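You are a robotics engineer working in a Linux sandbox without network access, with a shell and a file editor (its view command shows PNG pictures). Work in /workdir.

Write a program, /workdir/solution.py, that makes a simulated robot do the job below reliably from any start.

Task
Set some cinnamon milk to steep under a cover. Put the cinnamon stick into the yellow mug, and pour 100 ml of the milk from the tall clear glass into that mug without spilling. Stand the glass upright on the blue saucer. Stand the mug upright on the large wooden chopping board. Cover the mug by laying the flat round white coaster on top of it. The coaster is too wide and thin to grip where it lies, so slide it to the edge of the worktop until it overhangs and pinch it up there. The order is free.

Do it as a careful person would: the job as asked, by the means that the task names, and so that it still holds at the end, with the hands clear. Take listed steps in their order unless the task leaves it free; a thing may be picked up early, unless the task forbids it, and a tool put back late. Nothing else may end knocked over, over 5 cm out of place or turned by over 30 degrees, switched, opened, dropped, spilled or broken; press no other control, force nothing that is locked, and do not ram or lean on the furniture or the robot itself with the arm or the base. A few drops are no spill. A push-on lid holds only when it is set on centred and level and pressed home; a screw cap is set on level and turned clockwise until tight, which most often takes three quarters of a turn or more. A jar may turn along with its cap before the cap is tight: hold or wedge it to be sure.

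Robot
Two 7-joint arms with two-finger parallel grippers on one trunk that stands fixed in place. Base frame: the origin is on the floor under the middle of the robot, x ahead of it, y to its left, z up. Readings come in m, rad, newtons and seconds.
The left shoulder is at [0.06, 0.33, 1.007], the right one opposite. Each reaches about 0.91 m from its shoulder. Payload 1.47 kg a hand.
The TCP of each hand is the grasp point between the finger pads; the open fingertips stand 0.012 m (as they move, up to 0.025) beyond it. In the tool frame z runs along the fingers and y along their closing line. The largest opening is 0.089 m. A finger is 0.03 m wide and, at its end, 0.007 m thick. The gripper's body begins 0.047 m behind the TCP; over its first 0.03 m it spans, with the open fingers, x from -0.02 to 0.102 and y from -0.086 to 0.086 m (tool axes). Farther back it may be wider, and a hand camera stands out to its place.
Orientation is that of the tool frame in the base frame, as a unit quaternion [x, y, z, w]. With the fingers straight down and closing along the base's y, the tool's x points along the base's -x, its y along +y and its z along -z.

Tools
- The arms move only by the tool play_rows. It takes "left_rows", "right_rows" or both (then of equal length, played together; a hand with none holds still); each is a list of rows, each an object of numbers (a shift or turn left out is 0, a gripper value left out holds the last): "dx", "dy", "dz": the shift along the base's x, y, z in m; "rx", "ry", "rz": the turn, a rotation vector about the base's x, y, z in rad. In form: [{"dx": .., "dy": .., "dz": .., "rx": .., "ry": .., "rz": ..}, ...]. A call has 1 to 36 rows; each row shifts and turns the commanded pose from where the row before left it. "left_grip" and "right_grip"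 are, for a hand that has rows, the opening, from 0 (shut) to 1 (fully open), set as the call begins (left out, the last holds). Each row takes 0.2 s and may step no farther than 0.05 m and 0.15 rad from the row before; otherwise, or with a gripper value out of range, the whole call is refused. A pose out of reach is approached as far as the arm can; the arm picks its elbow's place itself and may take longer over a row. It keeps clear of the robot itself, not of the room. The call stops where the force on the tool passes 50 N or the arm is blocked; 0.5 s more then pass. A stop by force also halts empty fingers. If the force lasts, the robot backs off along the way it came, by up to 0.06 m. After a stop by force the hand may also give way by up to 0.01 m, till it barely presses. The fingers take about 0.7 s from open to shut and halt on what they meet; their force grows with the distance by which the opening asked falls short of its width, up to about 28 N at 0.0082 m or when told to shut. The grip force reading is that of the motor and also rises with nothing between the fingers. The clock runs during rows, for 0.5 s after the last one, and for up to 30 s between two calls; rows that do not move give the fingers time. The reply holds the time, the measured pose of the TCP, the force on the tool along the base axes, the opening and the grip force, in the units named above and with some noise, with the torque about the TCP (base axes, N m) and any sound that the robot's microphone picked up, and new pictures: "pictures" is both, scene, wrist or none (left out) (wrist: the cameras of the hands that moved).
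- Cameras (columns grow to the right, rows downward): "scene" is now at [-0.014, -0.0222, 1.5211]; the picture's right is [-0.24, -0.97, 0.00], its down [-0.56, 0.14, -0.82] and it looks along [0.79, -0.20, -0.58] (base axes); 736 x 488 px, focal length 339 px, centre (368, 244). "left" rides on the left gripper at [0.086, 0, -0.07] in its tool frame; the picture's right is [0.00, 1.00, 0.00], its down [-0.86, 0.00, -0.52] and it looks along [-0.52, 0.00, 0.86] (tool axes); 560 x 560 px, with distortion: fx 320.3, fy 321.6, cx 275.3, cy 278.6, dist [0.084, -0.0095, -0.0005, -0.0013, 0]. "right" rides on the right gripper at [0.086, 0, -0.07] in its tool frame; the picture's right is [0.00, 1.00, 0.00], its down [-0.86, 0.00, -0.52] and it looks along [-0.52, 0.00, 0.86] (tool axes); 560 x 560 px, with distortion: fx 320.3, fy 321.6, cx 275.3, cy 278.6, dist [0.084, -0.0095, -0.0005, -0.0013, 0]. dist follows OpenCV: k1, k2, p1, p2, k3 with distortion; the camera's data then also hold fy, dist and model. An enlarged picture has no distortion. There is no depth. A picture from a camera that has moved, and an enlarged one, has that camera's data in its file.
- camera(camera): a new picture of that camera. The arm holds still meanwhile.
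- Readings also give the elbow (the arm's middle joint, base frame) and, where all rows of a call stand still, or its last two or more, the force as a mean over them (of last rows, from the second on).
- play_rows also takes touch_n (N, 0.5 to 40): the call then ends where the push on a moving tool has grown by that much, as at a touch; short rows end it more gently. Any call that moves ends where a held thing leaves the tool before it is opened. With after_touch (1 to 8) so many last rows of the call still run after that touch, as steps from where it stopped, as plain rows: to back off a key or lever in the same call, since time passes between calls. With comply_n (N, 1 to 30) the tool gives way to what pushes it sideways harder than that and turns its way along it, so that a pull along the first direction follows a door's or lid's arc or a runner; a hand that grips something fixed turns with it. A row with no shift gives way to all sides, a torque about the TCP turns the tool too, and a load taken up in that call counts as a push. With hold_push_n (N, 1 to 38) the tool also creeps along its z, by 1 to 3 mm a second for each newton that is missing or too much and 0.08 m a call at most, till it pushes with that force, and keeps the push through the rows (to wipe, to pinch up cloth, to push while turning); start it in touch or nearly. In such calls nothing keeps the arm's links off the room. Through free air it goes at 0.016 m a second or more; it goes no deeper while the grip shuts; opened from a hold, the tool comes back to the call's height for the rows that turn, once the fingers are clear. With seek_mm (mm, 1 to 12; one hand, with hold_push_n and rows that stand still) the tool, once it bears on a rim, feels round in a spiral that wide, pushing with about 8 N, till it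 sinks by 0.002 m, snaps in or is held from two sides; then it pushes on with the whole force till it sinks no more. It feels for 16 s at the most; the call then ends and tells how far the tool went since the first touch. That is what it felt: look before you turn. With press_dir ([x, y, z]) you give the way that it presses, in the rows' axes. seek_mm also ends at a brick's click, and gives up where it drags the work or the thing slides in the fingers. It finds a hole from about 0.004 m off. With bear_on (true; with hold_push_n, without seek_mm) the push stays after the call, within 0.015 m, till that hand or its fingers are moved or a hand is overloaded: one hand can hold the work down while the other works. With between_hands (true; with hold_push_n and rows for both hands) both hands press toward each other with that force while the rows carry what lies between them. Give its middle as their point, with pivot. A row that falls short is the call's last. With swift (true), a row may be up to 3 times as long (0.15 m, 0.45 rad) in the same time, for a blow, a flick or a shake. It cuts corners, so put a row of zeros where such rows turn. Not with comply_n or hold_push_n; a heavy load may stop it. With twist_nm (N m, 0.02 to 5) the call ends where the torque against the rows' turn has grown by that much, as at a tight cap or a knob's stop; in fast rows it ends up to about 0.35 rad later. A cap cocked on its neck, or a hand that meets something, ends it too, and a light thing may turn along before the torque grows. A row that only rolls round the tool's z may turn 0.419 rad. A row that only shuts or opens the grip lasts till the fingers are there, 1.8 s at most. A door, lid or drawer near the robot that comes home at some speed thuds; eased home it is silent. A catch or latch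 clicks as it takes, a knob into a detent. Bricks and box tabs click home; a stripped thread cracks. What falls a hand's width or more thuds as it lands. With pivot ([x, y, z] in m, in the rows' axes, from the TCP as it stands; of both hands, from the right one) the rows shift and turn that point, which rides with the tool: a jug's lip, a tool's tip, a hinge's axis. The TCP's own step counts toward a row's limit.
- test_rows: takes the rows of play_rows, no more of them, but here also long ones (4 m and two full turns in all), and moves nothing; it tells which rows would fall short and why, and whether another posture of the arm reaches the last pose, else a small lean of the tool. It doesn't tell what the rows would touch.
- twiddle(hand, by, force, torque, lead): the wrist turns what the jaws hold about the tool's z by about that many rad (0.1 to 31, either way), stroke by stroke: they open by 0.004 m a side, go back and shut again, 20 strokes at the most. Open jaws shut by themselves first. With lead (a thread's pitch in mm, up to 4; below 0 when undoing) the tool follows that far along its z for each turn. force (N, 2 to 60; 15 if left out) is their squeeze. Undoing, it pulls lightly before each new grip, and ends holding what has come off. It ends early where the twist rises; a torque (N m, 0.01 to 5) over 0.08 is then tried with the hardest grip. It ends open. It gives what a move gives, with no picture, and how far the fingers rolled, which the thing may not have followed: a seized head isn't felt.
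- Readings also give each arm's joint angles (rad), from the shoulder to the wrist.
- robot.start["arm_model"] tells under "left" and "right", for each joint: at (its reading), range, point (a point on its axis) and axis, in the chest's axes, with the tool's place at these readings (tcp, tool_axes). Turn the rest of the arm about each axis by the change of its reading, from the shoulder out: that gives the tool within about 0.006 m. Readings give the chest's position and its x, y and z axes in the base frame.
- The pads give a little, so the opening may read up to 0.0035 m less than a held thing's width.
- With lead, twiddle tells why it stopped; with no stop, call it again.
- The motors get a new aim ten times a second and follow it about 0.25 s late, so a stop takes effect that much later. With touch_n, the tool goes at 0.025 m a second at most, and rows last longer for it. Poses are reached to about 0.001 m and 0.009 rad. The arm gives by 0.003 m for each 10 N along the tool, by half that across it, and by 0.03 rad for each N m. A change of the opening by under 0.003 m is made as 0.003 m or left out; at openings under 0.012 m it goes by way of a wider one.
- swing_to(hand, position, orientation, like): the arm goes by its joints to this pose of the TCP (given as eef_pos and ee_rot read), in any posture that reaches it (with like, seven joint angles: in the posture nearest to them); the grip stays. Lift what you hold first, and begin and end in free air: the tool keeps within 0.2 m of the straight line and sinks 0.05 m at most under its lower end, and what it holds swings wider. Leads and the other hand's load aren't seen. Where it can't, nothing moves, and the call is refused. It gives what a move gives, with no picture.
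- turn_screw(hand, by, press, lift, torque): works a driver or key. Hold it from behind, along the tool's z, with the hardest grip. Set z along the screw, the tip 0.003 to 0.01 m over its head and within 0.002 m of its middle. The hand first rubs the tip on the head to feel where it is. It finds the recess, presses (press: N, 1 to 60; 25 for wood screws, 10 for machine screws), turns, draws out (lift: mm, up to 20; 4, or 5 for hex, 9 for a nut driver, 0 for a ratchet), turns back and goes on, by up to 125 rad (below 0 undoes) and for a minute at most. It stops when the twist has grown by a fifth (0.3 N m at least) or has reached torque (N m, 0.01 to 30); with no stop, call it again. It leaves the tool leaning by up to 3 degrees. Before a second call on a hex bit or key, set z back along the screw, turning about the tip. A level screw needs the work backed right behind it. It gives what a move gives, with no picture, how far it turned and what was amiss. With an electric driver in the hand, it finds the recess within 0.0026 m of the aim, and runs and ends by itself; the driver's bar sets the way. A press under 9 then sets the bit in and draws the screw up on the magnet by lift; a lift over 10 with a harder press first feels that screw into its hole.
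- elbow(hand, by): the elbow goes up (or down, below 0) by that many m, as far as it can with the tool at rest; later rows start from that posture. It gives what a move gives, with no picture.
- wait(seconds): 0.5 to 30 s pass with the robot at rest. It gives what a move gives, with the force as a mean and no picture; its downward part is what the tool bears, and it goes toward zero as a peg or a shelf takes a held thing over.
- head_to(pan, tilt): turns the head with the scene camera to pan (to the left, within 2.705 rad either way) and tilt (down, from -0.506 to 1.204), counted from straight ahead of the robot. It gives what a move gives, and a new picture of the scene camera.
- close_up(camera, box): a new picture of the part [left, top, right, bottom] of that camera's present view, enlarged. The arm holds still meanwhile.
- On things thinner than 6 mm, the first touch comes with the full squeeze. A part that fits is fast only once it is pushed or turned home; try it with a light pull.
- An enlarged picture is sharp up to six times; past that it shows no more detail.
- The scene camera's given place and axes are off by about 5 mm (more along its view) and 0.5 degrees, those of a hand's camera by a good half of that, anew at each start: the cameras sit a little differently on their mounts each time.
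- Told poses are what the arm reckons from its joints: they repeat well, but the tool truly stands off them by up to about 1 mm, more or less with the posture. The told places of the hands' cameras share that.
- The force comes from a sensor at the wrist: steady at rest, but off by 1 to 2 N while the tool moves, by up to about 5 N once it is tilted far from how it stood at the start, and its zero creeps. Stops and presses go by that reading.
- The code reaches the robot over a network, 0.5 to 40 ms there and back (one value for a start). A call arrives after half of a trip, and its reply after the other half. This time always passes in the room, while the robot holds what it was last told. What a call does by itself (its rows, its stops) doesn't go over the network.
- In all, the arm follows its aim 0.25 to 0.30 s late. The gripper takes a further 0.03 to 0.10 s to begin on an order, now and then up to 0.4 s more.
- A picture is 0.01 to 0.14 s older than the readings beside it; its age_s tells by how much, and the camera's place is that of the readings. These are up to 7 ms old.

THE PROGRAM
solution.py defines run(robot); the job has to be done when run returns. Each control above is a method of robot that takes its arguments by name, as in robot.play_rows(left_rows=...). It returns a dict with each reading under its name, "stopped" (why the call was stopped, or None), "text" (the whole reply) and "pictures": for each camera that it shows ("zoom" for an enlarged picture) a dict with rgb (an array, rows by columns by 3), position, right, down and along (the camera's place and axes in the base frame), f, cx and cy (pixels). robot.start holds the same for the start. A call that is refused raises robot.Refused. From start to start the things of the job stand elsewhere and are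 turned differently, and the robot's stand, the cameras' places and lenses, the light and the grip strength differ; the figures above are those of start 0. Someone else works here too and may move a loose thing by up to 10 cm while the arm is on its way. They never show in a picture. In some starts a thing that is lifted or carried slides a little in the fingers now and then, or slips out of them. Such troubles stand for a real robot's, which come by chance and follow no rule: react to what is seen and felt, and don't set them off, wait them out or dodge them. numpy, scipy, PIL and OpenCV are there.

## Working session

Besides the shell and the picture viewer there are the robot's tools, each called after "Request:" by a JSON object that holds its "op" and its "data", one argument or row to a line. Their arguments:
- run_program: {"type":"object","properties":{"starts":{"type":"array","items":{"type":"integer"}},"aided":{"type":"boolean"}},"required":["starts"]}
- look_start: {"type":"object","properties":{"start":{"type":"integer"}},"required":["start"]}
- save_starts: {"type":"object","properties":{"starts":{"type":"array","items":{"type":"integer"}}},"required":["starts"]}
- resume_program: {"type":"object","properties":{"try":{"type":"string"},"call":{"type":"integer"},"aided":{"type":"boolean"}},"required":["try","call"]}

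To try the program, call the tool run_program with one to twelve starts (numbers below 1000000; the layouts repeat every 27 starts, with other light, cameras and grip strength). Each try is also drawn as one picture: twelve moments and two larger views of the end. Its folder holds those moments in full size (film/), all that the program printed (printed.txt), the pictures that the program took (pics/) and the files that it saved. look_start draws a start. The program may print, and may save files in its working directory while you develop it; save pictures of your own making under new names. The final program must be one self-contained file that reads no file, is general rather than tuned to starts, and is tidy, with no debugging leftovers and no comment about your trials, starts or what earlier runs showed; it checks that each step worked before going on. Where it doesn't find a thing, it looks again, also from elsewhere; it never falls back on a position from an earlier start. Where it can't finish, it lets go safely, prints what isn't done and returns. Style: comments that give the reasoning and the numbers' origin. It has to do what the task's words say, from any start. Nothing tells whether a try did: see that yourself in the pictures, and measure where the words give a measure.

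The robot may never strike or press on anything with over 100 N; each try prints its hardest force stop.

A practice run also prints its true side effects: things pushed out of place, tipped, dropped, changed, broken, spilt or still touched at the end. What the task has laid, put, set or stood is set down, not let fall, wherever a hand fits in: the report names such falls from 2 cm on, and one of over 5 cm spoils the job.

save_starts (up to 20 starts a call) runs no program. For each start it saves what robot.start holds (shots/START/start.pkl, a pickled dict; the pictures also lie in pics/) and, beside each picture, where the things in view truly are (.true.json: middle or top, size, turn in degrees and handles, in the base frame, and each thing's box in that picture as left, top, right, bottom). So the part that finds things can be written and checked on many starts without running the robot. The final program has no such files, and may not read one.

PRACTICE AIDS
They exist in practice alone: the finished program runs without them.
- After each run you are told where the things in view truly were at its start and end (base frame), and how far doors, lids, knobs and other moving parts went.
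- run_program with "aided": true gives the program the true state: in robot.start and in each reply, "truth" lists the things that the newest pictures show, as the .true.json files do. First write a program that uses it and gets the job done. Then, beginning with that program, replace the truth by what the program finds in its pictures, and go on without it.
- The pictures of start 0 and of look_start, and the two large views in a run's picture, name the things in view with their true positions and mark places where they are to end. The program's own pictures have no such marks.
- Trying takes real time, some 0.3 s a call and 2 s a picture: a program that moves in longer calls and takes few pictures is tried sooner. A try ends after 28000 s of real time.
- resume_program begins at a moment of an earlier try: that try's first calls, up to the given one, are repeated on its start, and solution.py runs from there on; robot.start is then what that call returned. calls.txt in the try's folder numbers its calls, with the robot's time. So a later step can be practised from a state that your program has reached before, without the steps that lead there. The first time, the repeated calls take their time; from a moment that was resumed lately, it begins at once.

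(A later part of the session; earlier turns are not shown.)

Request:
{"op": "run_program", "data": {
  "starts": [219,201,200,162,220,221,222,223,224,225,226,227],
  "aided": true
}}

```text
start 219: the program ran to its end; ended at 375 s after 184 calls; force stops 0; side effects: none; picture: runs/047_start219/film.png
truly, at the start (base frame, m): cinnamon stick middle [0.532, 0.188, 0.915], turned -111.0 degrees; yellow mug middle [0.779, 0.25, 0.956], turned 0.0 degrees; tall glass middle [0.713, 0.637, 0.98], turned -170.0 degrees; saucer middle [0.533, 0.497, 0.919], turned -92.0 degrees; large chopping board top [0.715, -0.035, 0.928], turned 0.0 degrees; coaster middle [0.638, 0.257, 0.913], turned 89.0 degrees
truly, at the end (base frame, m): yellow mug middle [0.634, 0.007, 0.974], turned -30.0 degrees; tall glass middle [0.534, 0.494, 0.986], turned 123.0 degrees; saucer middle [0.533, 0.497, 0.919], turned -92.0 degrees; coaster middle [0.618, 0.017, 1.024], turned 56.0 degrees
truly, parts that move: island cupboard door turns from 0 (shut) to 105 (open) degrees: 0 at the start, 0 to 0 on the way, 0 at the end; island top drawer slides from 0 (shut) to 430 (open) mm: 0 at the start, 0 to 0 on the way, 0 at the end
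Done: 100 ml of milk steep under the coaster.

start 201: the program ran to its end; ended at 632 s after 281 calls; force stops 0; side effects: none; picture: runs/047_start201/film.png
truly, at the start (base frame, m): cinnamon stick middle [0.521, 0.458, 0.915], turned 104.0 degrees; yellow mug middle [0.763, 0.338, 0.956], turned 45.0 degrees; tall glass middle [0.465, 0.608, 0.98], turned 101.0 degrees; saucer middle [0.327, 0.476, 0.919], turned -159.0 degrees; large chopping board top [0.919, 0.092, 0.928], turned 45.0 degrees; coaster middle [0.639, 0.168, 0.913], turned 33.0 degrees
truly, at the end (base frame, m): yellow mug middle [0.825, 0.064, 0.974], turned 24.0 degrees; tall glass middle [0.33, 0.477, 0.986], turned 25.0 degrees; saucer middle [0.328, 0.476, 0.919], turned -159.0 degrees; large chopping board top [0.919, 0.092, 0.928], turned 45.0 degrees; coaster middle [0.806, 0.056, 1.024], turned 3.0 degrees
truly, parts that move: island top drawer slides from 0 (shut) to 430 (open) mm: 0 at the start, 0 to 0 on the way, 0 at the end; island cupboard door turns from 0 (shut) to 105 (open) degrees: 0 at the start, 0 to 0 on the way, 0 at the end
Done: 104 ml of milk steep under the coaster.

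start 200: the program ran to its end; ended at 905 s after 445 calls; force stops 0; side effects: none; picture: runs/047_start200/film.png
truly, at the start (base frame, m): cinnamon stick middle [0.586, 0.539, 0.915], turned -116.0 degrees; yellow mug middle [0.779, 0.2, 0.956], turned 0.0 degrees; tall glass middle [0.686, 0.559, 0.98], turned 54.0 degrees; saucer middle [0.531, 0.359, 0.919], turned -2.0 degrees; large chopping board top [0.715, -0.085, 0.928], turned 0.0 degrees; coaster middle [0.631, 0.193, 0.913], turned 82.0 degrees
truly, at the end (base frame, m): yellow mug middle [0.631, -0.052, 0.974], turned -20.0 degrees; tall glass middle [0.533, 0.357, 0.986], turned -27.0 degrees; saucer middle [0.531, 0.359, 0.919], turned -2.0 degrees; coaster middle [0.614, -0.044, 1.024], turned 70.0 degrees
truly, parts that move: island top drawer slides from 0 (shut) to 430 (open) mm: 0 at the start, 0 to 0 on the way, 0 at the end; island cupboard door turns from 0 (shut) to 105 (open) degrees: 0 at the start, 0 to 0 on the way, 0 at the end
Trouble: the glass has slid in the fingers.
Trouble: the glass has slid in the fingers.
Done: 103 ml of milk steep under the coaster.

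start 162: the program ran to its end; ended at 469 s after 231 calls; force stops 0; side effects: none; picture: runs/047_start162/film.png
truly, at the start (base frame, m): cinnamon stick middle [0.726, -0.132, 0.915], turned 39.0 degrees; yellow mug middle [0.73, -0.339, 0.956], turned 99.0 degrees; tall glass middle [0.78, 0.113, 0.98], turned 17.0 degrees; saucer middle [0.555, 0.144, 0.919], turned -108.0 degrees; coaster middle [0.536, -0.153, 0.913], turned 73.0 degrees
truly, at the end (base frame, m): yellow mug middle [0.653, -0.548, 0.974], turned 99.0 degrees; tall glass middle [0.555, 0.146, 0.986], turned 0.0 degrees; saucer middle [0.555, 0.144, 0.919], turned -107.0 degrees; large chopping board top [0.715, -0.585, 0.928], turned 0.0 degrees; coaster middle [0.653, -0.565, 1.024], turned 42.0 degrees
truly, parts that move: island top drawer slides from 0 (shut) to 430 (open) mm: 0 at the start, 0 to 0 on the way, 0 at the end
Trouble: the glass has slid in the fingers.
Done: 97 ml of milk steep under the coaster.

start 220: the program ran to its end; ended at 429 s after 205 calls; force stops 0; side effects: none; picture: runs/047_start220/film.png
truly, at the start (base frame, m): cinnamon stick middle [0.634, 0.536, 0.915], turned -120.0 degrees; yellow mug middle [0.779, 0.2, 0.956], turned 0.0 degrees; tall glass middle [0.709, 0.318, 0.98], turned -64.0 degrees; saucer middle [0.57, 0.372, 0.919], turned 18.0 degrees; large chopping board top [0.715, -0.085, 0.928], turned 0.0 degrees; coaster middle [0.598, 0.181, 0.913], turned 14.0 degrees
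truly, at the end (base frame, m): yellow mug middle [0.638, -0.034, 0.974], turned 0.0 degrees; tall glass middle [0.571, 0.371, 0.986], turned -139.0 degrees; saucer middle [0.57, 0.372, 0.919], turned 18.0 degrees; coaster middle [0.618, -0.032, 1.024], turned 3.0 degrees
truly, parts that move: island top drawer slides from 0 (shut) to 430 (open) mm: 0 at the start, 0 to 0 on the way, 0 at the end; island cupboard door turns from 0 (shut) to 105 (open) degrees: 0 at the start, 0 to 0 on the way, 0 at the end
Done: 103 ml of milk steep under the coaster.

start 221: the program ran to its end; ended at 384 s after 180 calls; force stops 0; side effects: none; picture: runs/047_start221/film.png
truly, at the start (base frame, m): cinnamon stick middle [0.54, 0.47, 0.915], turned -61.0 degrees; yellow mug middle [0.74, 0.268, 0.956], turned -51.0 degrees; tall glass middle [0.569, 0.67, 0.98], turned -107.0 degrees; saucer middle [0.29, 0.475, 0.919], turned 177.0 degrees; large chopping board top [0.919, 0.092, 0.928], turned 45.0 degrees; coaster middle [0.622, 0.198, 0.913], turned 45.0 degrees
truly, at the end (base frame, m): yellow mug middle [0.834, 0.031, 0.974], turned -51.0 degrees; saucer middle [0.29, 0.475, 0.919], turned 177.0 degrees; large chopping board top [0.919, 0.092, 0.928], turned 45.0 degrees; coaster middle [0.819, 0.043, 1.024], turned -7.0 degrees
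truly, parts that move: island top drawer slides from 0 (shut) to 430 (open) mm: 0 at the start, 0 to 0 on the way, 0 at the end; island cupboard door turns from 0 (shut) to 105 (open) degrees: 0 at the start, 0 to 0 on the way, 0 at the end
Done: 102 ml of milk steep under the coaster.

start 222: the program ran to its end; ended at 584 s after 294 calls; force stops 0; side effects: none; picture: runs/047_start222/film.png
truly, at the start (base frame, m): cinnamon stick middle [0.711, -0.286, 0.915], turned -69.0 degrees; yellow mug middle [0.692, -0.409, 0.956], turned -45.0 degrees; tall glass middle [0.814, -0.016, 0.98], turned -87.0 degrees; saucer middle [0.755, -0.172, 0.919], turned -124.0 degrees; large chopping board top [0.446, -0.566, 0.928], turned -45.0 degrees; coaster middle [0.568, -0.231, 0.913], turned -56.0 degrees
truly, at the end (base frame, m): yellow mug middle [0.489, -0.628, 0.974], turned -84.0 degrees; tall glass middle [0.755, -0.17, 0.986], turned -112.0 degrees; saucer middle [0.755, -0.172, 0.919], turned -124.0 degrees; large chopping board top [0.446, -0.566, 0.928], turned -45.0 degrees; coaster middle [0.491, -0.605, 1.024], turned -97.0 degrees
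truly, parts that move: island cupboard door turns from 0 (shut) to 105 (open) degrees: 0 at the start, 0 to 0 on the way, 0 at the end
Trouble: the fingertips did not meet the worktop beside the stick.
Trouble: the mug has slid in the fingers.
Done: 100 ml of milk steep under the coaster.

start 223: the program ran to its end; ended at 638 s after 313 calls; force stops 0; side effects: none; picture: runs/047_start223/film.png
truly, at the start (base frame, m): cinnamon stick middle [0.503, 0.344, 0.915], turned -55.0 degrees; yellow mug middle [0.779, 0.2, 0.956], turned 0.0 degrees; tall glass middle [0.737, 0.464, 0.98], turned 88.0 degrees; saucer middle [0.58, 0.502, 0.919], turned 3.0 degrees; large chopping board top [0.715, -0.085, 0.928], turned 0.0 degrees; coaster middle [0.554, 0.184, 0.913], turned 144.0 degrees
truly, at the end (base frame, m): yellow mug middle [0.637, -0.038, 0.974], turned -15.0 degrees; tall glass middle [0.581, 0.503, 0.986], turned 65.0 degrees; saucer middle [0.58, 0.502, 0.919], turned 3.0 degrees; large chopping board top [0.715, -0.085, 0.928], turned 0.0 degrees; coaster middle [0.616, -0.033, 1.024], turned 131.0 degrees
truly, parts that move: island top drawer slides from 0 (shut) to 430 (open) mm: 0 at the start, 0 to 0 on the way, 0 at the end; island cupboard door turns from 0 (shut) to 105 (open) degrees: 0 at the start, 0 to 0 on the way, 0 at the end
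Trouble: the glass has slid in the fingers.
Trouble: the glass has slid in the fingers.
Done: 105 ml of milk steep under the coaster.

start 224: the program ran to its end; ended at 535 s after 239 calls; force stops 0; side effects: none; picture: runs/047_start224/film.png
truly, at the start (base frame, m): cinnamon stick middle [0.689, 0.166, 0.915], turned 107.0 degrees; yellow mug middle [0.713, 0.329, 0.956], turned 87.0 degrees; tall glass middle [0.709, 0.621, 0.98], turned -25.0 degrees; saucer middle [0.547, 0.577, 0.919], turned 136.0 degrees; large chopping board top [0.715, -0.085, 0.928], turned 0.0 degrees; coaster middle [0.582, 0.248, 0.913], turned -96.0 degrees
truly, at the end (base frame, m): yellow mug middle [0.612, -0.02, 0.974], turned 88.0 degrees; tall glass middle [0.545, 0.578, 0.986], turned -53.0 degrees; saucer middle [0.547, 0.577, 0.919], turned 136.0 degrees; coaster middle [0.608, -0.033, 1.024], turned -112.0 degrees
truly, parts that move: island top drawer slides from 0 (shut) to 430 (open) mm: 0 at the start, 0 to 0 on the way, 0 at the end; island cupboard door turns from 0 (shut) to 105 (open) degrees: 0 at the start, 0 to 0 on the way, 0 at the end
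Done: 98 ml of milk steep under the coaster.

start 225: the program ran to its end; ended at 435 s after 215 calls; force stops 0; side effects: none; picture: runs/047_start225/film.png
truly, at the start (base frame, m): cinnamon stick middle [0.654, 0.327, 0.915], turned 146.0 degrees; yellow mug middle [0.779, 0.2, 0.956], turned 0.0 degrees; tall glass middle [0.63, 0.449, 0.98], turned 127.0 degrees; saucer middle [0.672, 0.613, 0.919], turned -152.0 degrees; large chopping board top [0.715, -0.085, 0.928], turned 0.0 degrees; coaster middle [0.559, 0.194, 0.913], turned 148.0 degrees
truly, at the end (base frame, m): yellow mug middle [0.637, -0.036, 0.974], turned -1.0 degrees; tall glass middle [0.67, 0.615, 0.986], turned 135.0 degrees; saucer middle [0.672, 0.613, 0.919], turned -152.0 degrees; coaster middle [0.614, -0.033, 1.024], turned 120.0 degrees
truly, parts that move: island top drawer slides from 0 (shut) to 430 (open) mm: 0 at the start, 0 to 0 on the way, 0 at the end; island cupboard door turns from 0 (shut) to 105 (open) degrees: 0 at the start, 0 to 0 on the way, 0 at the end
Trouble: the right arm has no clear way on from where it is.
Done: 96 ml of milk steep under the coaster.

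start 226: the program ran to its end; ended at 543 s after 283 calls; force stops 0; side effects: none; picture: runs/047_start226/film.png
truly, at the start (base frame, m): cinnamon stick middle [0.635, 0.372, 0.915], turned 96.0 degrees; yellow mug middle [0.763, 0.338, 0.956], turned 45.0 degrees; tall glass middle [0.559, 0.665, 0.98], turned -82.0 degrees; saucer middle [0.323, 0.462, 0.919], turned -65.0 degrees; large chopping board top [0.919, 0.092, 0.928], turned 45.0 degrees; coaster middle [0.614, 0.185, 0.913], turned 49.0 degrees
truly, at the end (base frame, m): yellow mug middle [0.837, 0.052, 0.974], turned -1.0 degrees; tall glass middle [0.325, 0.463, 0.986], turned -140.0 degrees; saucer middle [0.323, 0.462, 0.919], turned -65.0 degrees; large chopping board top [0.919, 0.092, 0.928], turned 45.0 degrees; coaster middle [0.816, 0.052, 1.024], turned 17.0 degrees
truly, parts that move: island top drawer slides from 0 (shut) to 430 (open) mm: 0 at the start, 0 to 0 on the way, 0 at the end; island cupboard door turns from 0 (shut) to 105 (open) degrees: 0 at the start, 0 to 0 on the way, 0 at the end
Trouble: the mug has slid in the fingers.
Trouble: the jaws shut to 0.000 m, which is not the stick.
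Done: 96 ml of milk steep under the coaster.

start 227: the program ran to its end; ended at 493 s after 254 calls; force stops 0; side effects: none; picture: runs/047_start227/film.png
truly, at the start (base frame, m): cinnamon stick middle [0.586, 0.539, 0.915], turned -116.0 degrees; yellow mug middle [0.779, 0.2, 0.956], turned 0.0 degrees; tall glass middle [0.686, 0.559, 0.98], turned 54.0 degrees; saucer middle [0.531, 0.359, 0.919], turned -2.0 degrees; large chopping board top [0.715, -0.085, 0.928], turned 0.0 degrees; coaster middle [0.631, 0.193, 0.913], turned 82.0 degrees
truly, at the end (base frame, m): yellow mug middle [0.629, -0.047, 0.974], turned -22.0 degrees; tall glass middle [0.528, 0.355, 0.986], turned -10.0 degrees; saucer middle [0.531, 0.359, 0.919], turned -2.0 degrees; coaster middle [0.61, -0.039, 1.024], turned 74.0 degrees
truly, parts that move: island top drawer slides from 0 (shut) to 430 (open) mm: 0 at the start, 0 to 0 on the way, 0 at the end; island cupboard door turns from 0 (shut) to 105 (open) degrees: 0 at the start, 0 to 0 on the way, 0 at the end
Trouble: the mug has slid in the fingers.
Done: 97 ml of milk steep under the coaster.
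```

```bash
cd /workdir; cat src/a_head.py src/g_job.py | head -330
```

```text
"""Cinnamon milk, set to steep under a cover.

The mug goes onto the board first, while it is empty. Then the stick goes in, 100 ml of milk are
poured, the glass is stood on the saucer, and the coaster is slid to the edge, pinched and laid on.

The head camera finds the things to about a centimetre, a hand camera again just before each is
used. Moves are chosen by a search over grips and arm postures against a model of the worktop.
Lengths are in m, angles in rad, volumes in ml, and places in the base frame.
"""
from collections import namedtuple
from functools import partial

import cv2
import numpy as np
from scipy.optimize import least_squares
from scipy.spatial.transform import Rotation

DEG = np.pi / 180
UP = np.array([0.0, 0.0, 1.0])
HANDS = ("left", "right")
DOSE = 100.0
UNSEEN = 2.0        # the gauge overrates a pour by so much; it misses the drops on the glass's wall

# The sizes of the kitchen's things: their known outer sizes, and details from enlarged pictures.
TOP, TOP_THICKNESS, TOP_WIDTH = 0.91, 0.028, 1.18       # the worktop
TOP_TINT = np.array([1.0, 0.965, 0.92])                 # its colour, as the mean over many cameras
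BOARD_SIZE, BOARD_HEIGHT = (0.45, 0.32), 0.018
MUG_HEIGHT, MUG_RADIUS, MUG_INNER, MUG_FLOOR = 0.092, 0.041, 0.0355, 0.006
HANDLE_REACH, HANDLE_LOW, HANDLE_HIGH = 0.076, 0.012, 0.081
HANDLE_LINE = ((0.050, 0.074), (0.060, 0.074), (0.068, 0.068), (0.070, 0.056), (0.069, 0.044),
               (0.065, 0.033), (0.058, 0.025), (0.049, 0.020))     # its middle, as (reach, height)
GLASS_HEIGHT, GLASS_FOOT_RADIUS, GLASS_RADIUS = 0.140, 0.027, 0.032
GLASS_FLOOR, GLASS_BORE = 0.010, (0.025, 0.030)    # inner radius at the floor and at the rim
GLASS_SOLE, GLASS_LIP = 0.0255, 0.0285          # radii of the lines that its foot and rim show
SAUCER_RADIUS, SAUCER_HEIGHT, SAUCER_WELL = 0.065, 0.018, 0.005
COASTER_RADIUS, COASTER_HEIGHT = 0.066, 0.007
STICK_LENGTH, STICK_WIDTH, STICK_HEIGHT = 0.080, 0.012, 0.010

HEAD = np.array([0.0, 0.0, 1.51])               # about where the head's camera is
OPEN = 0.089                                    # the jaws' widest opening


class Trouble(Exception):
    """A step did not go as planned; it may be tried again after a fresh look."""


class NoWay(Trouble):
    """Neither arm can begin a step as things stand; nothing has been moved."""


# ---------------------------------------------------------------------------------------------
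# The job
# ---------------------------------------------------------------------------------------------

# What a hand holds, with the choices that have been made for it.
Held = namedtuple("Held", "name hand choice")

UNDONE = {"mug": "the mug is not on the board", "milk": "the milk is not poured",
          "glass": "the glass is not on the saucer", "stick": "the stick is not in the mug",
          "coaster": "the mug is not covered"}


class Job:
    def __init__(self, robot):
        self.body = Body(robot)
        self.eyes = Eyes(self.body)
        self.scene = self.eyes.scene
        self.moves = Moves(self.scene, self.body.arms)
        self.busy = set(HANDS)      # the arms that are not parked
        self.held = None
        self.tried = []             # the orientations in which the present step has been begun
        self.stick_let_go = False   # whether the stick has been let go inside the mug

    # ----- getting about -----

    def planner(self, hand, leeway=0.0, **further):
        arms, other = self.body.arms, HANDS[1 - HANDS.index(hand)]
        resting = robot_obstacles(arms, hand, parked(arms[other], other, self.scene))
        return Planner(hand, arms[hand], {**self.scene.obstacles(), **resting, **further}, leeway)

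    def plans(self, stages, breadth, hands=HANDS):
        """Plans for a whole step, by either arm from any posture, best first."""
        return sorted((plan for hand in hands for plan in
                       self.planner(hand).search(stages, self.body.joints(hand), {}, True, breadth)),
                      key=lambda plan: plan.cost)

    def onward(self, hand, stages, choice):
        """The legs and choices of the next stage, such that the later ones can follow from it."""
        # A fresh look may put a thing a few millimetres nearer to the hand than it was planned for.
        joints = self.body.joints(hand)
        for breadth, leeway in ((20, 0.0), (120, 0.0), (120, 0.005)):
            plans = self.planner(hand, leeway).search(stages, joints, choice, False, breadth)
            if plans:
                return plans[0].stages[0]
        raise Trouble(f"the {hand} arm has no clear way on from where it is")

    def way_to(self, hand, joints):
        """Postures through which an arm can swing clear to the given one, or None."""
        start, plain = self.body.joints(hand), self.planner(hand)
        # Things may be moved unseen, so a way higher than the tallest of them comes first.
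        high = self.planner(hand, unseen=self.scene.slab(0.0, 2.0, TOP + GLASS_HEIGHT))
        ends_high = high.clearance(np.array([start, joints]), OPEN).min() > 0
        return ends_high and high.swing_way(start, joints) or plain.swing_way(start, joints)

    def park(self, hands=HANDS):
        for hand in hands:
            if hand in self.busy:
                way = self.way_to(hand, parked(self.body.arms[hand], hand, self.scene))
                if not way:
                    raise Trouble(f"the {hand} arm has no clear way back")
                for posture in way:
                    self.body.swing(hand, posture)
                self.busy.discard(hand)

    def begin(self, stages, hands=HANDS):
        """Swing the best-placed arm to where a step begins, with the other one parked."""
        for breadth in (30, 150):
            for plan in self.plans(stages, breadth, hands):
                way = self.way_to(plan.hand, plan.first)
                if way:
                    self.park([hand for hand in HANDS if hand != plan.hand])
                    self.busy.add(plan.hand)
                    self.body.grip(plan.hand, plan.stages[0][0][0].width)
                    for posture in way:
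                        self.body.swing(plan.hand, posture)
                    trace("begin", plan.hand, plan.cost, plan.first, len(way))
                    return plan.hand
        raise NoWay("neither arm has a clear way")

    # ----- looking about -----

    def look_out(self, point, wanted=(), hands=HANDS):
        """Look down at a point with a hand's camera. Returns the names of the things that show."""
        try:
            return self.eyes.look_round(self.begin([partial(self.moves.look_out, point)], hands), wanted)
        except NoWay:
            return set()

    def survey(self):
        """Find everything afresh: with the head, then from close above, then along the whole worktop."""
        scene = self.scene
        self.park()
        glimpsed = self.eyes.survey()
        wanted = set(FINDERS) - ({"stick"} if scene.spiced else set())
        # Over the open worktop each hand's camera also gets a clear sight of its own fingers.
        for hand in HANDS:
            for depth in (0.28, 0.36):
                if not self.eyes.calibrated(hand):
                    wanted -= self.look_out(scene.spot(scene.middle, depth), wanted, [hand])
        for name in FINDERS:
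            if name in wanted and name in scene.things:
                wanted -= self.look_out(scene.things[name].foot, wanted)
        for aside in (0.15, -0.15, 0.42, -0.42):
            for depth in (0.12, 0.32):
                if wanted:
                    wanted -= self.look_out(scene.spot(scene.middle + aside, depth), wanted)
        scene.missing = wanted - glimpsed - ({"mug"} if scene.covered() else set())
        # A stick that was let go in the mug and lies nowhere else is hidden by the mug's wall.
        if "stick" in scene.missing and self.stick_let_go:
            scene.spice()

    def find(self, hand, name):
        """Look at a thing that has to be there. Returns by how much its place has changed."""
        change = self.eyes.look_at(hand, name)
        if change is None:
            raise Trouble(f"the {name} is not where it was")
        return change

    def moved(self, hand, name):
        """Whether what the held thing is brought to has moved; the hand may well hide it."""
        return (self.eyes.look_at(hand, name, (self.held.name, self.held.choice["grip"])) or 0.0) > 0.02

    # ----- taking hold -----

    def reach(self, name, stages):
        """Do a step's first stage, which ends just before a thing, and see that it is still there."""
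        stages = [partial(self.moves.afresh, list(self.tried), stages[0])] + stages[1:]
        hand = self.begin(stages)
        self.tried.append(self.body.pose(hand)[1])
        self.eyes.look_round(hand)
        for _ in range(3):
            legs, choice = self.onward(hand, stages, {})
            self.body.move(hand, legs)
            if self.find(hand, name) < 0.02:
                return hand, choice
        raise Trouble(f"the {name} does not stay where it is seen")

    def close_on(self, hand, name, choice):
        # The full squeeze comes 0.0082 under a thing's width. Asking for no less than that keeps
        # the jaws from shoving the thing about, should it slip from between them.
        found = self.body.grip(hand, WIDTHS[name] - 0.011)
        trace("grip", name, found, self.body.readings[hand + "_finger_force"])
        if abs(found - WIDTHS[name] + 0.001) > 0.0045:
            raise Trouble(f"the jaws shut to {found:.3f} m, which is not the {name}")
        self.held = Held(name, hand, choice)
        self.body.trail = [self.body.shifted(hand, 0)]

    def still_held(self):
        name, hand, _ = self.held
        if abs(self.body.width(hand) - WIDTHS[name] + 0.001) > 0.0045:
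            self.held = None
            raise Trouble(f"the {name} has slipped out of the fingers")

    def let_go(self, hand, opening):
        self.body.grip(hand, opening)
        self.held = None

    # ----- the mug and the glass -----

    def regard(self, hand, name, choice):
        """See how the held vessel sits in the fingers now."""
        self.still_held()
        seen = self.eyes.seat(hand, name, choice["grip"])
        grip, (place, frame) = seen or choice["grip"], self.body.pose(hand)
        choice = {**choice, "grip": grip, "seen": bool(seen), "foot": place + frame @ grip.foot,
                  "azimuth": bearing(frame @ grip.frame[:, 0])}
        self.held = Held(name, hand, choice)
        return choice

    def secure(self, hand, name, choice, limits=(0.016, 7 * DEG)):
        """As regard, but a vessel that has slid or turned far is not taken any further."""
        choice = self.regard(hand, name, choice)
        if not choice["seen"] or any(slip(choice["first grip"], choice["grip"]) > limits):
            raise Trouble(f"the {name} has slid in the fingers")
        return choice

    def unshifted(self, hand, name, choice):
        """For pouring, any slide is too much: the glass may also have turned by more than can be seen."""
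        return self.secure(hand, name, choice, (0.003, 1 * DEG))

    def gauge(self, hand):
        """Measure the milk in the glass before the hand, from higher up if need be."""
        for _ in range(3):
            if self.eyes.gauge(hand):
                return True
            self.body.move(hand, [self.body.shifted(hand, UP * 0.02)])
        return False

    def pick_vessel(self, name, later):
        take = partial(self.moves.take_vessel, name)
        hand, choice = self.reach(name, [partial(self.moves.reach_vessel, name), take] + later)
        if name == "glass" and not self.gauge(hand) and self.scene.milk is None:
            raise Trouble("the milk's surface does not show")
        (before, around), choice = self.onward(hand, [take] + later, choice)
        self.body.move(hand, [before])
        if self.body.feel(hand, [around], 6.0):
            raise Trouble(f"the fingers met something on their way round the {name}")
        self.body.move(hand, [around])
        self.close_on(hand, name, choice)
        upright, choice = choice["grip"].frame, self.regard(hand, name, choice)
        choice["first grip"] = choice["grip"]._replace(frame=upright)
        self.body.move(hand, [self.body.shifted(hand, UP * 0.02)], CAREFUL)
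        return hand, self.secure(hand, name, choice)

    def up_to_saucer(self, hand, legs, grip):
        """The legs as far as to where a carried vessel comes next to the saucer, or None if it does not."""
        saucer, last = self.scene.things.get("saucer"), self.body.shifted(hand, 0)

        def gap(leg):
            return flat(leg.place + leg.frame @ grip.foot - saucer.foot) - SAUCER_RADIUS - MUG_RADIUS

        if saucer and gap(last) > 0.025:
            for done, (start, end) in enumerate(zip([last] + legs, legs)):
                shift, spin = end.place - start.place, turn_between(start.frame, end.frame)
                for share in np.linspace(0, 1, 100):
                    part = end._replace(place=start.place + share * shift,
                                        frame=turn(share * spin) @ start.frame)
                    if gap(part) < 0.01:
                        return legs[:done] + [part]
        return None

    def convey(self, hand, name, stages, choice, check):
        """Carry a vessel through a stage, all but its last leg, and check it on the way.

        A vessel that slips lands and drags, which changes the force by about its weight, 3 N. One
        that only slides lower would push the light saucer along unfelt, so it is checked before that.
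        """
        for _ in range(7):
            legs, planned = self.onward(hand, stages, choice)
            partway = self.up_to_saucer(hand, legs[:-1], choice["grip"])
            jolted = self.body.feel(hand, partway or legs[:-1], 2.8)
            trace("convey", name, jolted, self.body.readings["time_s"], self.body.readings[hand + "_force"], self.body.readings[hand + "_finger_force"])
            if not jolted and not partway:
                return check(hand, name, planned), planned["foot"]
            self.body.call("wait", seconds=1.0)
            choice = check(hand, name, choice)
        raise Trouble(f"the {name} keeps meeting something")

    def stand(self, hand, name, spot, choice):
        """Lower the held vessel onto a spot and leave it there."""
        axes = turn(UP * choice["azimuth"])
        over, under = (carrying(choice["grip"], spot + UP * rise, axes, 0) for rise in (0.012, -0.012))
        self.body.feel(hand, [over], 2.8)
        if not self.body.feel(hand, [under], 2.5, 0.0015):
            raise Trouble(f"the {name} met nothing to stand on")
        # The ground is met within 0.003 of the reckoned height; the saucer's rim is 0.013 over its well.
        if self.body.pose(hand)[0][2] > over.place[2] - 0.005:
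            self.body.move(hand, [self.body.shifted(hand, UP * 0.01)], CAREFUL)
            raise Trouble(f"the {name} met something on its way down")
        trace("stood", name, self.body.pose(hand)[0] - under.place - UP * 0.012, self.body.readings[hand + "_force"])
        self.leave(hand, name, spot, choice)

    def leave(self, hand, name, spot, choice):
        """Let go of a standing vessel, withdraw, and see that it stays."""
        self.eyes.expect(name, Thing(spot, choice["azimuth"] + choice["handle"]))
        self.let_go(hand, OPEN)
        legs, _ = self.onward(hand, [partial(self.moves.leave_vessel, name)],
                              {**choice, "leg": self.body.shifted(hand, 0)})
        self.body.move(hand, legs[:1], CAREFUL)
        self.body.move(hand, [self.body.shifted(hand, UP * 0.04)])
        self.find(hand, name)
        if name == "glass":
            self.gauge(hand)
        self.body.move(hand, legs[1:])

    def put_stages(self, name, spots):
        return [partial(self.moves.put_vessel, name, spots), partial(self.moves.leave_vessel, name)]

    def deliver(self, hand, name, spots, base, choice):
        """Take the held vessel to the best of the spots on a base, which may have been moved meanwhile."""
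        for _ in range(3):
            choice, aim = self.convey(hand, name, self.put_stages(name, spots()), choice, self.secure)
            if not self.moved(hand, base):
                spot = min((spot for spot, _ in spots()), key=lambda spot: flat(spot - aim))
                return self.stand(hand, name, spot, choice)
        raise Trouble(f"the {base} does not stay where it is seen")

    def mug_to_board(self):
        hand, choice = self.pick_vessel("mug", self.put_stages("mug", self.moves.board_spots()))
        self.deliver(hand, "mug", self.moves.board_spots, "board", choice)
```

```bash
cd /workdir; cat src/a_head.py src/g_job.py | tail -n +331
```

```text
    def glass_to_saucer(self):
        hand, choice = self.pick_vessel("glass", self.put_stages("glass", self.moves.saucer_spots()))
        self.deliver(hand, "glass", self.moves.saucer_spots, "saucer", choice)

    # ----- pouring -----

    def tilt(self, hand, choice):
        return np.arccos(min(1.0, (self.body.pose(hand)[1] @ choice["grip"].frame)[2, 2]))

    def tip(self, hand, choice, end, knee=MOST_TILT):
        """Turn the glass about its lip: 12 degrees a second, but 3.5 beyond a knee, where milk runs."""
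        start = self.tilt(hand, choice)
        tilts = np.r_[np.arange(0.0, knee, 2.5 * DEG), np.arange(knee, MOST_TILT, 0.7 * DEG)]
        tilts = tilts[(tilts > min(start, end)) & (tilts < max(start, end))]
        # Going back is done twice as fast, which cuts the stream off cleanly.
        tilts = np.r_[tilts if end > start else tilts[::-2], end]
        self.body.move(hand, [self.moves.tipped(choice, tilt) for tilt in tilts], CAREFUL, eased=False)

    def pour(self, hand, choice):
        """Tip the glass until what is to stay in it stands level with its lip."""
        scene = self.scene
        # What is short can be added, but what is over cannot be taken back: aim 3 percent low.
        keep = max(scene.milk - 0.97 * scene.owed(), 0.0)
        knee, end = tilt_that_keeps(scene.milk) - 9 * DEG, tilt_that_keeps(keep)
        try:
            # A last look before any milk runs.
            self.tip(hand, choice, knee, knee)
            self.unshifted(hand, "glass", choice)
            if self.moved(hand, "mug"):
                raise Trouble("the mug is no longer under the glass's lip")
            # A degree is 6 ml and the arm misses by up to half a degree; a short last move makes that up.
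            self.tip(hand, choice, end - 1.5 * DEG, knee)
            trace("tilt", (end - 1.5 * DEG) / DEG, self.tilt(hand, choice) / DEG)
            self.tip(hand, choice, end, knee)
            self.body.call("wait", seconds=4.0)
            trace("tilt", end / DEG, self.tilt(hand, choice) / DEG, "keep", keep, "slant", choice["slant"] / DEG)
            scene.milk = keep - UNSEEN
            self.tip(hand, choice, knee, knee)
            self.regard(hand, "glass", choice)
        finally:
            # A glass that has slid is righted as it sits now, or its foot would come down on the board.
            if self.held:
                self.tip(hand, {**choice, "grip": self.held.choice["grip"]}, 0.0, knee)

    def pour_milk(self):
        """Pour and stand the glass on the saucer. Its gauging there tells whether more has to follow."""
        later = [self.moves.bring_glass, self.moves.tip_glass]
        later += self.put_stages("glass", self.moves.saucer_spots())
        hand, choice = self.pick_vessel("glass", later)
        if not self.scene.poured():
            for _ in range(3):
                choice, _ = self.convey(hand, "glass", later, choice, self.unshifted)
                if not self.moved(hand, "mug"):
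                    break
            else:
                raise Trouble("the mug does not stay where it is seen")
            self.pour(hand, choice)
            choice = self.secure(hand, "glass", self.held.choice)
        self.deliver(hand, "glass", self.moves.saucer_spots, "saucer", choice)

    # ----- the stick -----

    def stick_to_mug(self):
        stages = [self.moves.reach_stick, self.moves.take_stick, self.moves.bring_stick,
                  self.moves.put_stick]
        hand, choice = self.reach("stick", stages)
        (over, down, lifted, raised), choice = self.onward(hand, stages[1:], choice)
        self.body.move(hand, [over, down._replace(place=down.place + UP * 0.008)])
        if not self.body.feel(hand, [down._replace(place=down.place - UP * 0.006)], 3.0, 0.0012):
            raise Trouble("the fingertips did not meet the worktop beside the stick")
        trace("stick touch", self.body.pose(hand)[0] - down.place, self.body.readings[hand + "_force"])
        self.body.move(hand, [self.body.shifted(hand, UP * 0.0015)])
        self.close_on(hand, "stick", choice)
        self.body.move(hand, [lifted, raised])
        for _ in range(3):
            self.still_held()
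            legs, choice = self.onward(hand, stages[2:], choice)
            self.body.move(hand, legs)
            self.still_held()
            if not self.moved(hand, "mug"):
                break
        else:
            raise Trouble("the mug does not stay where it is seen")
        (over, inside, out, high), choice = self.onward(hand, stages[3:], choice)
        self.body.move(hand, [over])
        touched = self.body.feel(hand, [inside], 2.5)
        trace("stick in", touched, self.body.pose(hand)[0] - inside.place, self.body.readings[hand + "_force"])
        if touched and self.body.pose(hand)[0][2] > inside.place[2] + 0.025:
            raise Trouble("the stick met something on its way into the mug")
        self.let_go(hand, STICK_WIDTH + 0.007)
        self.stick_let_go = True
        del self.scene.things["stick"]
        self.body.move(hand, [out], CAREFUL)
        self.eyes.look_round(hand)
        self.body.move(hand, [high])
        if not self.scene.spiced:
            self.look_out(self.scene.things["mug"].foot)
        if not self.scene.spiced:
            raise Trouble("the stick does not show in the mug")

    # ----- the coaster -----

    def cover_stages(self):
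        return [self.moves.reach_overhang, self.moves.pinch_coaster, self.moves.bring_coaster,
                self.moves.lay_coaster]

    def overhang_places(self):
        """Places along the edge from which the coaster can be pinched and laid on, with their costs."""
        scene, coaster, places = self.scene, self.scene.things["coaster"], []
        for aside in (0.0, 0.04, -0.04, 0.09, -0.09, 0.15, -0.15):
            along = coaster.foot @ scene.leftward + aside
            scene.things["coaster"] = Thing(scene.spot(along, OVERHANG_DEPTH), 0.0)
            plans = self.plans(self.cover_stages(), 12)
            if plans:
                places.append((along, plans[0].cost + 4 * abs(aside)))
        scene.things["coaster"] = coaster
        return places

    def overhangs(self):
        """Whether the lower finger has 0.008 of room between the worktop and where it is to pinch."""
        scene = self.scene
        return scene.covered() or scene.depth(scene.things["coaster"].foot) < PINCH_RADIUS - 0.008

    def slide_coaster(self):
        stages = [self.moves.reach_coaster, partial(self.moves.slide_coaster, self.overhang_places())]
        hand, choice = self.reach("coaster", stages)
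        (over, down, drawn, off, high), choice = self.onward(hand, stages[1:], choice)
        self.body.move(hand, [over])
        self.body.feel(hand, [down._replace(place=down.place - UP * 0.008)], 3.0, 0.0012)
        # Whatever is met more than half the coaster's thickness lower down is the worktop.
        if self.body.pose(hand)[0][2] < down.place[2] - COASTER_HEIGHT / 2:
            raise Trouble("the fingertips did not meet the coaster")
        trace("press", self.body.pose(hand)[0] - down.place, self.body.readings[hand + "_force"])
        # The rubber tips grip the coaster better than it grips the worktop, at any push.
        slide = self.body.shifted(hand, at_height(drawn.place - down.place, 0.0))
        stopped = self.body.play(hand, self.body.steps_through(hand, [slide], (0.01, 0.1), True),
                                 hold_push_n=6.0, press_dir=[0, 0, -1])
        trace("drawn", stopped, self.body.pose(hand)[0] - drawn.place, self.body.readings[hand + "_force"])
        self.eyes.expect("coaster", Thing(choice["foot"], 0.0))
        self.body.move(hand, [self.body.shifted(hand, off.place - drawn.place), high])
        self.look_out(choice["foot"] + self.scene.inward * 0.03)

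    def cover_mug(self):
        stages = self.cover_stages()
        hand, choice = self.reach("coaster", stages)
        if not self.overhangs():
            raise Trouble("the coaster no longer overhangs")
        (before, around, lifted), choice = self.onward(hand, stages[1:], choice)
        self.body.move(hand, [before])
        if self.body.feel(hand, [around], 3.0, 0.004):
            raise Trouble("the fingers met something on their way round the coaster")
        self.body.move(hand, [around])
        self.close_on(hand, "coaster", choice)
        self.body.move(hand, [lifted], CAREFUL)
        for _ in range(3):
            self.still_held()
            place, frame = self.body.pose(hand)
            choice = {**choice, "foot": place + frame @ choice["grip"].foot}
            legs, choice = self.onward(hand, stages[2:], choice)
            self.body.move(hand, legs, CAREFUL)
            self.still_held()
            if not self.moved(hand, "mug"):
                break
        else:
            raise Trouble("the mug does not stay where it is seen")
        (over, laid, back, high), choice = self.onward(hand, stages[3:], choice)
        self.body.move(hand, [over], CAREFUL)
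        touched = self.body.feel(hand, [laid._replace(place=laid.place - UP * 0.004)], 2.0, 0.0012)
        trace("laid", touched, self.body.pose(hand)[0] - laid.place, self.body.readings[hand + "_force"])
        if not touched:
            raise Trouble("the coaster did not meet the mug's rim")
        self.let_go(hand, 0.025)
        self.eyes.expect("coaster", Thing(self.scene.things["mug"].foot + UP * MUG_HEIGHT, 0.0))
        self.body.move(hand, [back], CAREFUL)
        self.body.move(hand, [high])

    # ----- the whole -----

    def put_down(self, passed_over):
        """Stand a held vessel on one of the nearest free spots; take the stick or the coaster back."""
        self.still_held()
        name, hand, choice = self.held
        if name in SIDE_GRIPS:
            choice = self.regard(hand, name, choice)
            spots = self.scene.free_spots(name, choice["foot"])
            # One that has slid right down to a free spot is not lifted again by so poor a hold.
            if choice["seen"] and spots and np.linalg.norm(spots[0][0] - choice["foot"]) < 0.004:
                self.leave(hand, name, spots[0][0], choice)
            else:
                stages = self.put_stages(name, spots[passed_over:])
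                choice, spot = self.convey(hand, name, stages, choice, self.regard)
                self.stand(hand, name, spot, choice)
        else:
            origin, *trail = self.body.trail
            self.body.move(hand, trail[::-1] + [origin._replace(place=origin.place + UP * 0.015)], CAREFUL)
            self.body.feel(hand, [origin], 2.5, 0.0015)
            self.let_go(hand, PINCH_OPENING)

    def clear_hands(self):
        """Put down what is held, then take the hands back and up, out of whatever they may be round."""
        for attempt in range(4):
            try:
                if self.held and attempt:
                    self.body.move(self.held.hand, [self.body.shifted(self.held.hand, UP * 0.03)], CAREFUL)
                if self.held:
                    self.put_down(attempt)
            except Exception as trouble:
                print(f"Trouble: {trouble}.")
                trace("TROUBLE", repr(trouble), __import__("traceback").format_exc() if not isinstance(trouble, Trouble) else "")
        if self.held:
            self.body.feel(self.held.hand, [self.body.shifted(self.held.hand, -UP * 0.3)], 3.0, 0.003)
            self.let_go(self.held.hand, OPEN)
        for hand in self.busy:
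            place, frame = self.body.pose(hand)
            if place[2] < HIGH - 0.02:
                wide = self.body.width(hand) > 0.05
                self.body.grip(hand, OPEN if wide else max(self.body.width(hand), 0.025))
                # Level fingers may lie under something; steep ones have nothing over them.
                if wide or frame[2, 2] > -0.2:
                    back = place + UP * 0.01 - at_height(frame[:, 2], 0) * STAND_OFF
                else:
                    back = place + UP * 0.05
                legs = [Leg(back, frame, OPEN), self.moves.overhead(hand, back, frame, OPEN)]
                self.body.move(hand, legs, CAREFUL)

    def lacks(self):
        """The parts of the job that do not hold, as far as is known."""
        scene, things = self.scene, self.scene.things

        def on(upper, lower, reach):
            return scene.knows(upper, lower) and flat(things[upper].foot - things[lower].foot) < reach

        placed = scene.knows("mug", "board") and scene.on_board(things["mug"].foot, MUG_RADIUS + 0.03)
        # The saucer's well and the coaster's brim leave the glass and the mug 0.015 and 0.025 of play.
        holds = {"mug": placed, "milk": scene.poured(), "glass": on("glass", "saucer", 0.014),
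                 "stick": scene.spiced, "coaster": on("coaster", "mug", 0.015)}
        return {part for part in holds if not holds[part]}

    def next_steps(self):
        """The steps that may come next, best first; a later one may clear the way for an earlier."""
        scene, lacks = self.scene, self.lacks()
        is_open = scene.knows("mug") and not scene.covered()
        overhangs, filled = scene.knows("coaster") and self.overhangs(), lacks - {"glass"} == {"coaster"}
        can_place = is_open and scene.knows("board")
        # As a last resort, a mug that was pushed aside on the board goes back to where it is handiest.
        astray = can_place and all(flat(spot - scene.things["mug"].foot) > 0.02
                                   for spot, _ in self.moves.board_spots())
        steps = ((self.mug_to_board, "mug" in lacks and can_place),
                 (self.stick_to_mug, "stick" in lacks and is_open and scene.knows("stick")),
                 (self.pour_milk, "milk" in lacks and is_open and scene.knows("glass", "saucer")),
                 (self.glass_to_saucer, "glass" in lacks and scene.knows("glass", "saucer")),
                 (self.cover_mug, filled and overhangs),
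                 (self.slide_coaster, is_open and scene.knows("coaster") and (filled or not overhangs)),
                 (self.mug_to_board, "mug" not in lacks and astray))
        return [step for step, due in steps if due]

    def advance(self):
        """Do the first step for which there is a way. Returns whether there was one."""
        for step in self.next_steps():
            try:
                trace("STEP", step.__name__, self.body.readings["time_s"])
                step()
                self.tried.clear()
                return True
            except NoWay:
                trace("NOWAY")
                continue
        return False

    def work(self):
        """One round: look at everything, then go on from step to step. Returns whether any was done."""
        self.clear_hands()
        self.survey()
        steps = 0
        while steps < 8 and self.advance():
            steps += 1
        return steps > 0

    def do(self):
        """Work in rounds until a fresh look leaves nothing to do; a trouble only ends its round."""
        for _ in range(16):
            try:
                if not self.work():
                    break
            except Exception as trouble:    # also a fit that breaks down on an odd picture
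                print(f"Trouble: {trouble}.")
                trace("TROUBLE", repr(trouble), self.body.readings["time_s"], __import__("traceback").format_exc() if not isinstance(trouble, Trouble) else "")
        try:
            self.clear_hands()
            self.park()
        except Exception as trouble:
            print(f"Trouble: {trouble}.")
        if self.lacks():
            print("Not done: " + "; ".join(UNDONE[part] for part in UNDONE if part in self.lacks()) + ".")
        else:
            print(f"Done: {DOSE - self.scene.owed():.0f} ml of milk steep under the coaster.")


def run(robot):
    try:
        job = Job(robot)
    except Trouble as trouble:
        print(f"Nothing is done: {trouble}.")
    else:
        job.do()
```

```bash
cd /workdir; grep -n -B25 -A6 'TROUBLE' runs/047_start222/trace.txt | cut -c1-170 | head -50; echo ......; grep -n -B25 -A25 'TROUBLE' runs/047_start225/trace.txt | cut -c1-170
```

```text
103-  sight saucer 0.9054 0.0032 [ 0.755  -0.1731  0.    ] 0.91
104-  sight mug -0.0005 0.0037 [ 0.6965 -0.4006  0.    ] 0.928
105-  sight glass 0.6683 0.0038 [ 0.8158 -0.0198  0.    ] 0.91
106-  sight stick 0.9585 0.0032 [ 0.7135 -0.2832  0.    ] 0.928
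107-begin left 0.0902 [ 0.1696  0.4212  0.9121  1.4485  0.4242  0.7101 -0.9793] 1
108-PIC 20 left survey/look_out/look_round/hand_views t=105.3
109-shift left [0.0009 0.0007 0.0111] 0.3717
110-  sight mug 0.4026 0.0046 [ 0.6644 -0.3845  0.    ] 0.928
111-  sight coaster 0.3975 0.0036 [ 0.5676 -0.2319  0.    ] 0.91
112-begin right 0.0858 [-0.7208 -0.9922  0.2004  2.6256  0.4176  0.5602 -0.3058] 1
113-PIC 21 right survey/look_out/look_round/hand_views t=111.9
114-  sight board 0.587 0.0033 [ 0.4488 -0.5597  0.    ] 0.91
115-  sight mug 0.1267 0.0047 [ 0.6567 -0.4159  0.    ] 0.928
116-STEP stick_to_mug 111.9
117-begin right 1.3296 [-1.6145 -1.1931  1.1276  1.7129  0.4994  1.3315  0.8038] 2
118-PIC 22 right advance/stick_to_mug/reach/look_round/hand_views t=118.8
119-  sight board 0.6241 0.0046 [ 0.4589 -0.5493  0.    ] 0.91
120-  sight saucer 0.4309 0.0041 [ 0.7516 -0.1716  0.    ] 0.91
121-  sight mug 0.0035 0.003 [ 0.675  -0.3852  0.    ] 0.928
122-  sight coaster 0.6013 0.0032 [ 0.569  -0.2301  0.    ] 0.91
123-  sight stick 0.718 0.0034 [ 0.7019 -0.2874  0.    ] 0.928
124-PIC 23 right advance/stick_to_mug/reach/find/look_at/hand_views t=122.3
125-  sight stick 0.6922 0.0022 [ 0.7093 -0.2814  0.    ] 0.928
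126-  sight board 0.1522 0.0093 [ 0.693  -0.6621  0.    ] 0.91
127-  sight mug 0.414 0.0035 [ 0.6806 -0.3754  0.    ] 0.928
128:TROUBLE Trouble('the fingertips did not meet the worktop beside the stick') 127.4 
129-PIC 24 scene survey/survey/head_views t=137.9
130-PIC 25 zoom survey/survey t=137.9
131-PIC 26 scene survey/survey/head_views t=139.3
132-PIC 27 zoom survey/survey t=139.3
133-PIC 28 scene survey/survey/head_views t=140.7
134-PIC 29 zoom survey/survey t=140.7
--
168-  sight saucer -0.0634 0.0056 [ 0.6982 -0.2305  0.    ] 0.91
169-  sight mug 0.4834 0.0048 [ 0.6766 -0.3967  0.    ] 0.91
170-  sight glass 0.2551 0.0035 [ 0.5742 -0.3989  0.    ] 0.91
171-  sight coaster 0.0935 0.0037 [ 0.5195 -0.3116  0.    ] 0.91
172-  sight stick 0.0 0.0037 [ 0.4606 -0.555   0.    ] 0.91
173-begin left 0.0838 [ 0.4008  0.4511  0.7125  1.2941 -1.19    1.0514  1.2665] 1
174-PIC 34 left survey/look_out/look_round/hand_views t=161.5
175-shift left [ 0.002  -0.0003  0.0108] 0.5728
176-  sight saucer 0.9362 0.0038 [ 0.755  -0.1759  0.    ] 0.91
177-  sight mug 0.934 0.0045 [ 0.68   -0.4003  0.    ] 0.91
178-  sight glass 0.7701 0.0048 [ 0.8114 -0.0197  0.    ] 0.91
179-  sight coaster 0.7066 0.0033 [ 0.5681 -0.2348  0.    ] 0.91
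180-  sight stick 0.9676 0.0039 [ 0.7114 -0.2904  0.    ] 0.91
181-STEP mug_to_board 161.5
182-begin right 3.0758 [-0.2882  0.3731  0.9267  1.6394 -1.4908  2.0132  2.0042] 1
183-PIC 35 right advance/mug_to_board/pick_vessel/reach/look_round/hand_views t=173.3
184-  sight board 0.7439 0.005 [ 0.4434 -0.5652  0.    ] 0.91
......
39-shift left [-0.0001 -0.0013  0.0004] 0.8278
40-  sight board 0.1736 0.0055 [ 0.7138 -0.0742  0.    ] 0.91
41-  sight saucer 0.8689 0.0058 [0.6715 0.6087 0.    ] 0.91
42-  sight mug 0.7888 0.0034 [0.7569 0.2008 0.    ] 0.91
43-  sight glass 0.6588 0.0037 [0.6294 0.4452 0.    ] 0.91
44-  sight coaster 0.5397 0.0033 [0.5576 0.1938 0.    ] 0.91
45-  sight stick 0.9825 0.0034 [0.6531 0.3261 0.    ] 0.91
46-begin right 0.0667 [ 0.2327  0.7685  0.9726  1.0564 -0.9635  0.6711  0.4337] 1
47-PIC 11 right survey/look_out/look_round/hand_views t=38.1
48-shift right [ 0.0012 -0.0013  0.0003] 0.8125
49-  sight board 0.0936 0.0051 [ 0.7184 -0.0764  0.    ] 0.91
50-  sight saucer 0.8816 0.0062 [0.6725 0.6112 0.    ] 0.91
51-  sight mug 0.8242 0.0032 [0.7587 0.2011 0.    ] 0.91
52-  sight glass 0.6874 0.0041 [0.6307 0.4505 0.    ] 0.91
53-  sight coaster 0.7073 0.0034 [0.5583 0.1948 0.    ] 0.91
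54-  sight stick 0.9844 0.0035 [0.6541 0.3277 0.    ] 0.91
55-begin right 0.0873 [ 0.7085 -0.1535  0.009   1.9398 -0.9528  0.8901  1.3377] 1
56-PIC 12 right survey/look_out/look_round/hand_views t=42.4
57-  sight board 0.8923 0.0038 [ 0.7189 -0.0848  0.    ] 0.91
58-STEP mug_to_board 42.4
59-begin right 2.2738 [ 0.7311  0.2784  0.0863  1.5928 -1.4086  0.6593  1.6137] 1
60-PIC 13 right advance/mug_to_board/pick_vessel/reach/look_round/hand_views t=46.8
61-  sight mug 0.8786 0.0038 [0.7601 0.2003 0.    ] 0.91
62-PIC 14 right advance/mug_to_board/pick_vessel/reach/find/look_at/hand_views t=50.1
63-  sight mug 0.8726 0.0039 [0.7708 0.2652 0.    ] 0.91
64:TROUBLE Trouble('the right arm has no clear way on from where it is') 50.1 
65-PIC 15 scene survey/survey/head_views t=62.0
66-PIC 16 zoom survey/survey t=62.0
67-PIC 17 scene survey/survey/head_views t=63.4
68-PIC 18 zoom survey/survey t=63.4
69-PIC 19 scene survey/survey/head_views t=64.8
70-PIC 20 zoom survey/survey t=64.8
71-PIC 21 scene survey/survey/head_views t=66.2
72-PIC 22 zoom survey/survey t=66.2
73-middle 0.35
74-gains (322, array([0.9676, 1.    , 0.9993]))
75-  sight board 0.9098 0.0251 [ 0.7188 -0.0852  0.    ] 0.91
76-  sight board 0.7158 0.0248 [ 0.7191 -0.0852  0.    ] 0.91
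77-  sight board 0.6788 0.0253 [ 0.7286 -0.0806  0.    ] 0.91
78-  sight board 0.796 0.0258 [ 0.7287 -0.0801  0.    ] 0.91
79-  sight saucer -0.728 0.0276 [ 0.6611 -0.5085  0.    ] 0.91
80-  sight saucer -0.08 0.0189 [ 0.4646 -0.2585  0.    ] 0.91
81-  sight saucer -0.08 0.018 [ 0.4646 -0.0985  0.    ] 0.91
82-  sight saucer 0.9556 0.0306 [0.6837 0.6147 0.    ] 0.91
83-  sight mug -1.08 0.0345 [ 0.3953 -0.8988  0.    ] 0.91
84-  sight mug -0.08 0.0194 [ 0.4649 -0.2588  0.    ] 0.91
85-  sight mug 0.9388 0.0302 [0.7824 0.2645 0.    ] 0.91
86-  sight mug -0.0278 0.03 [0.7709 0.3012 0.    ] 0.91
87-  sight glass -0.7686 0.0226 [ 0.5333 -0.3072  0.    ] 0.91
88-  sight glass 0.1991 0.0217 [ 0.5206 -0.2331  0.    ] 0.928
89-  sight glass 0.7002 0.0294 [0.6378 0.4462 0.    ] 0.91
```

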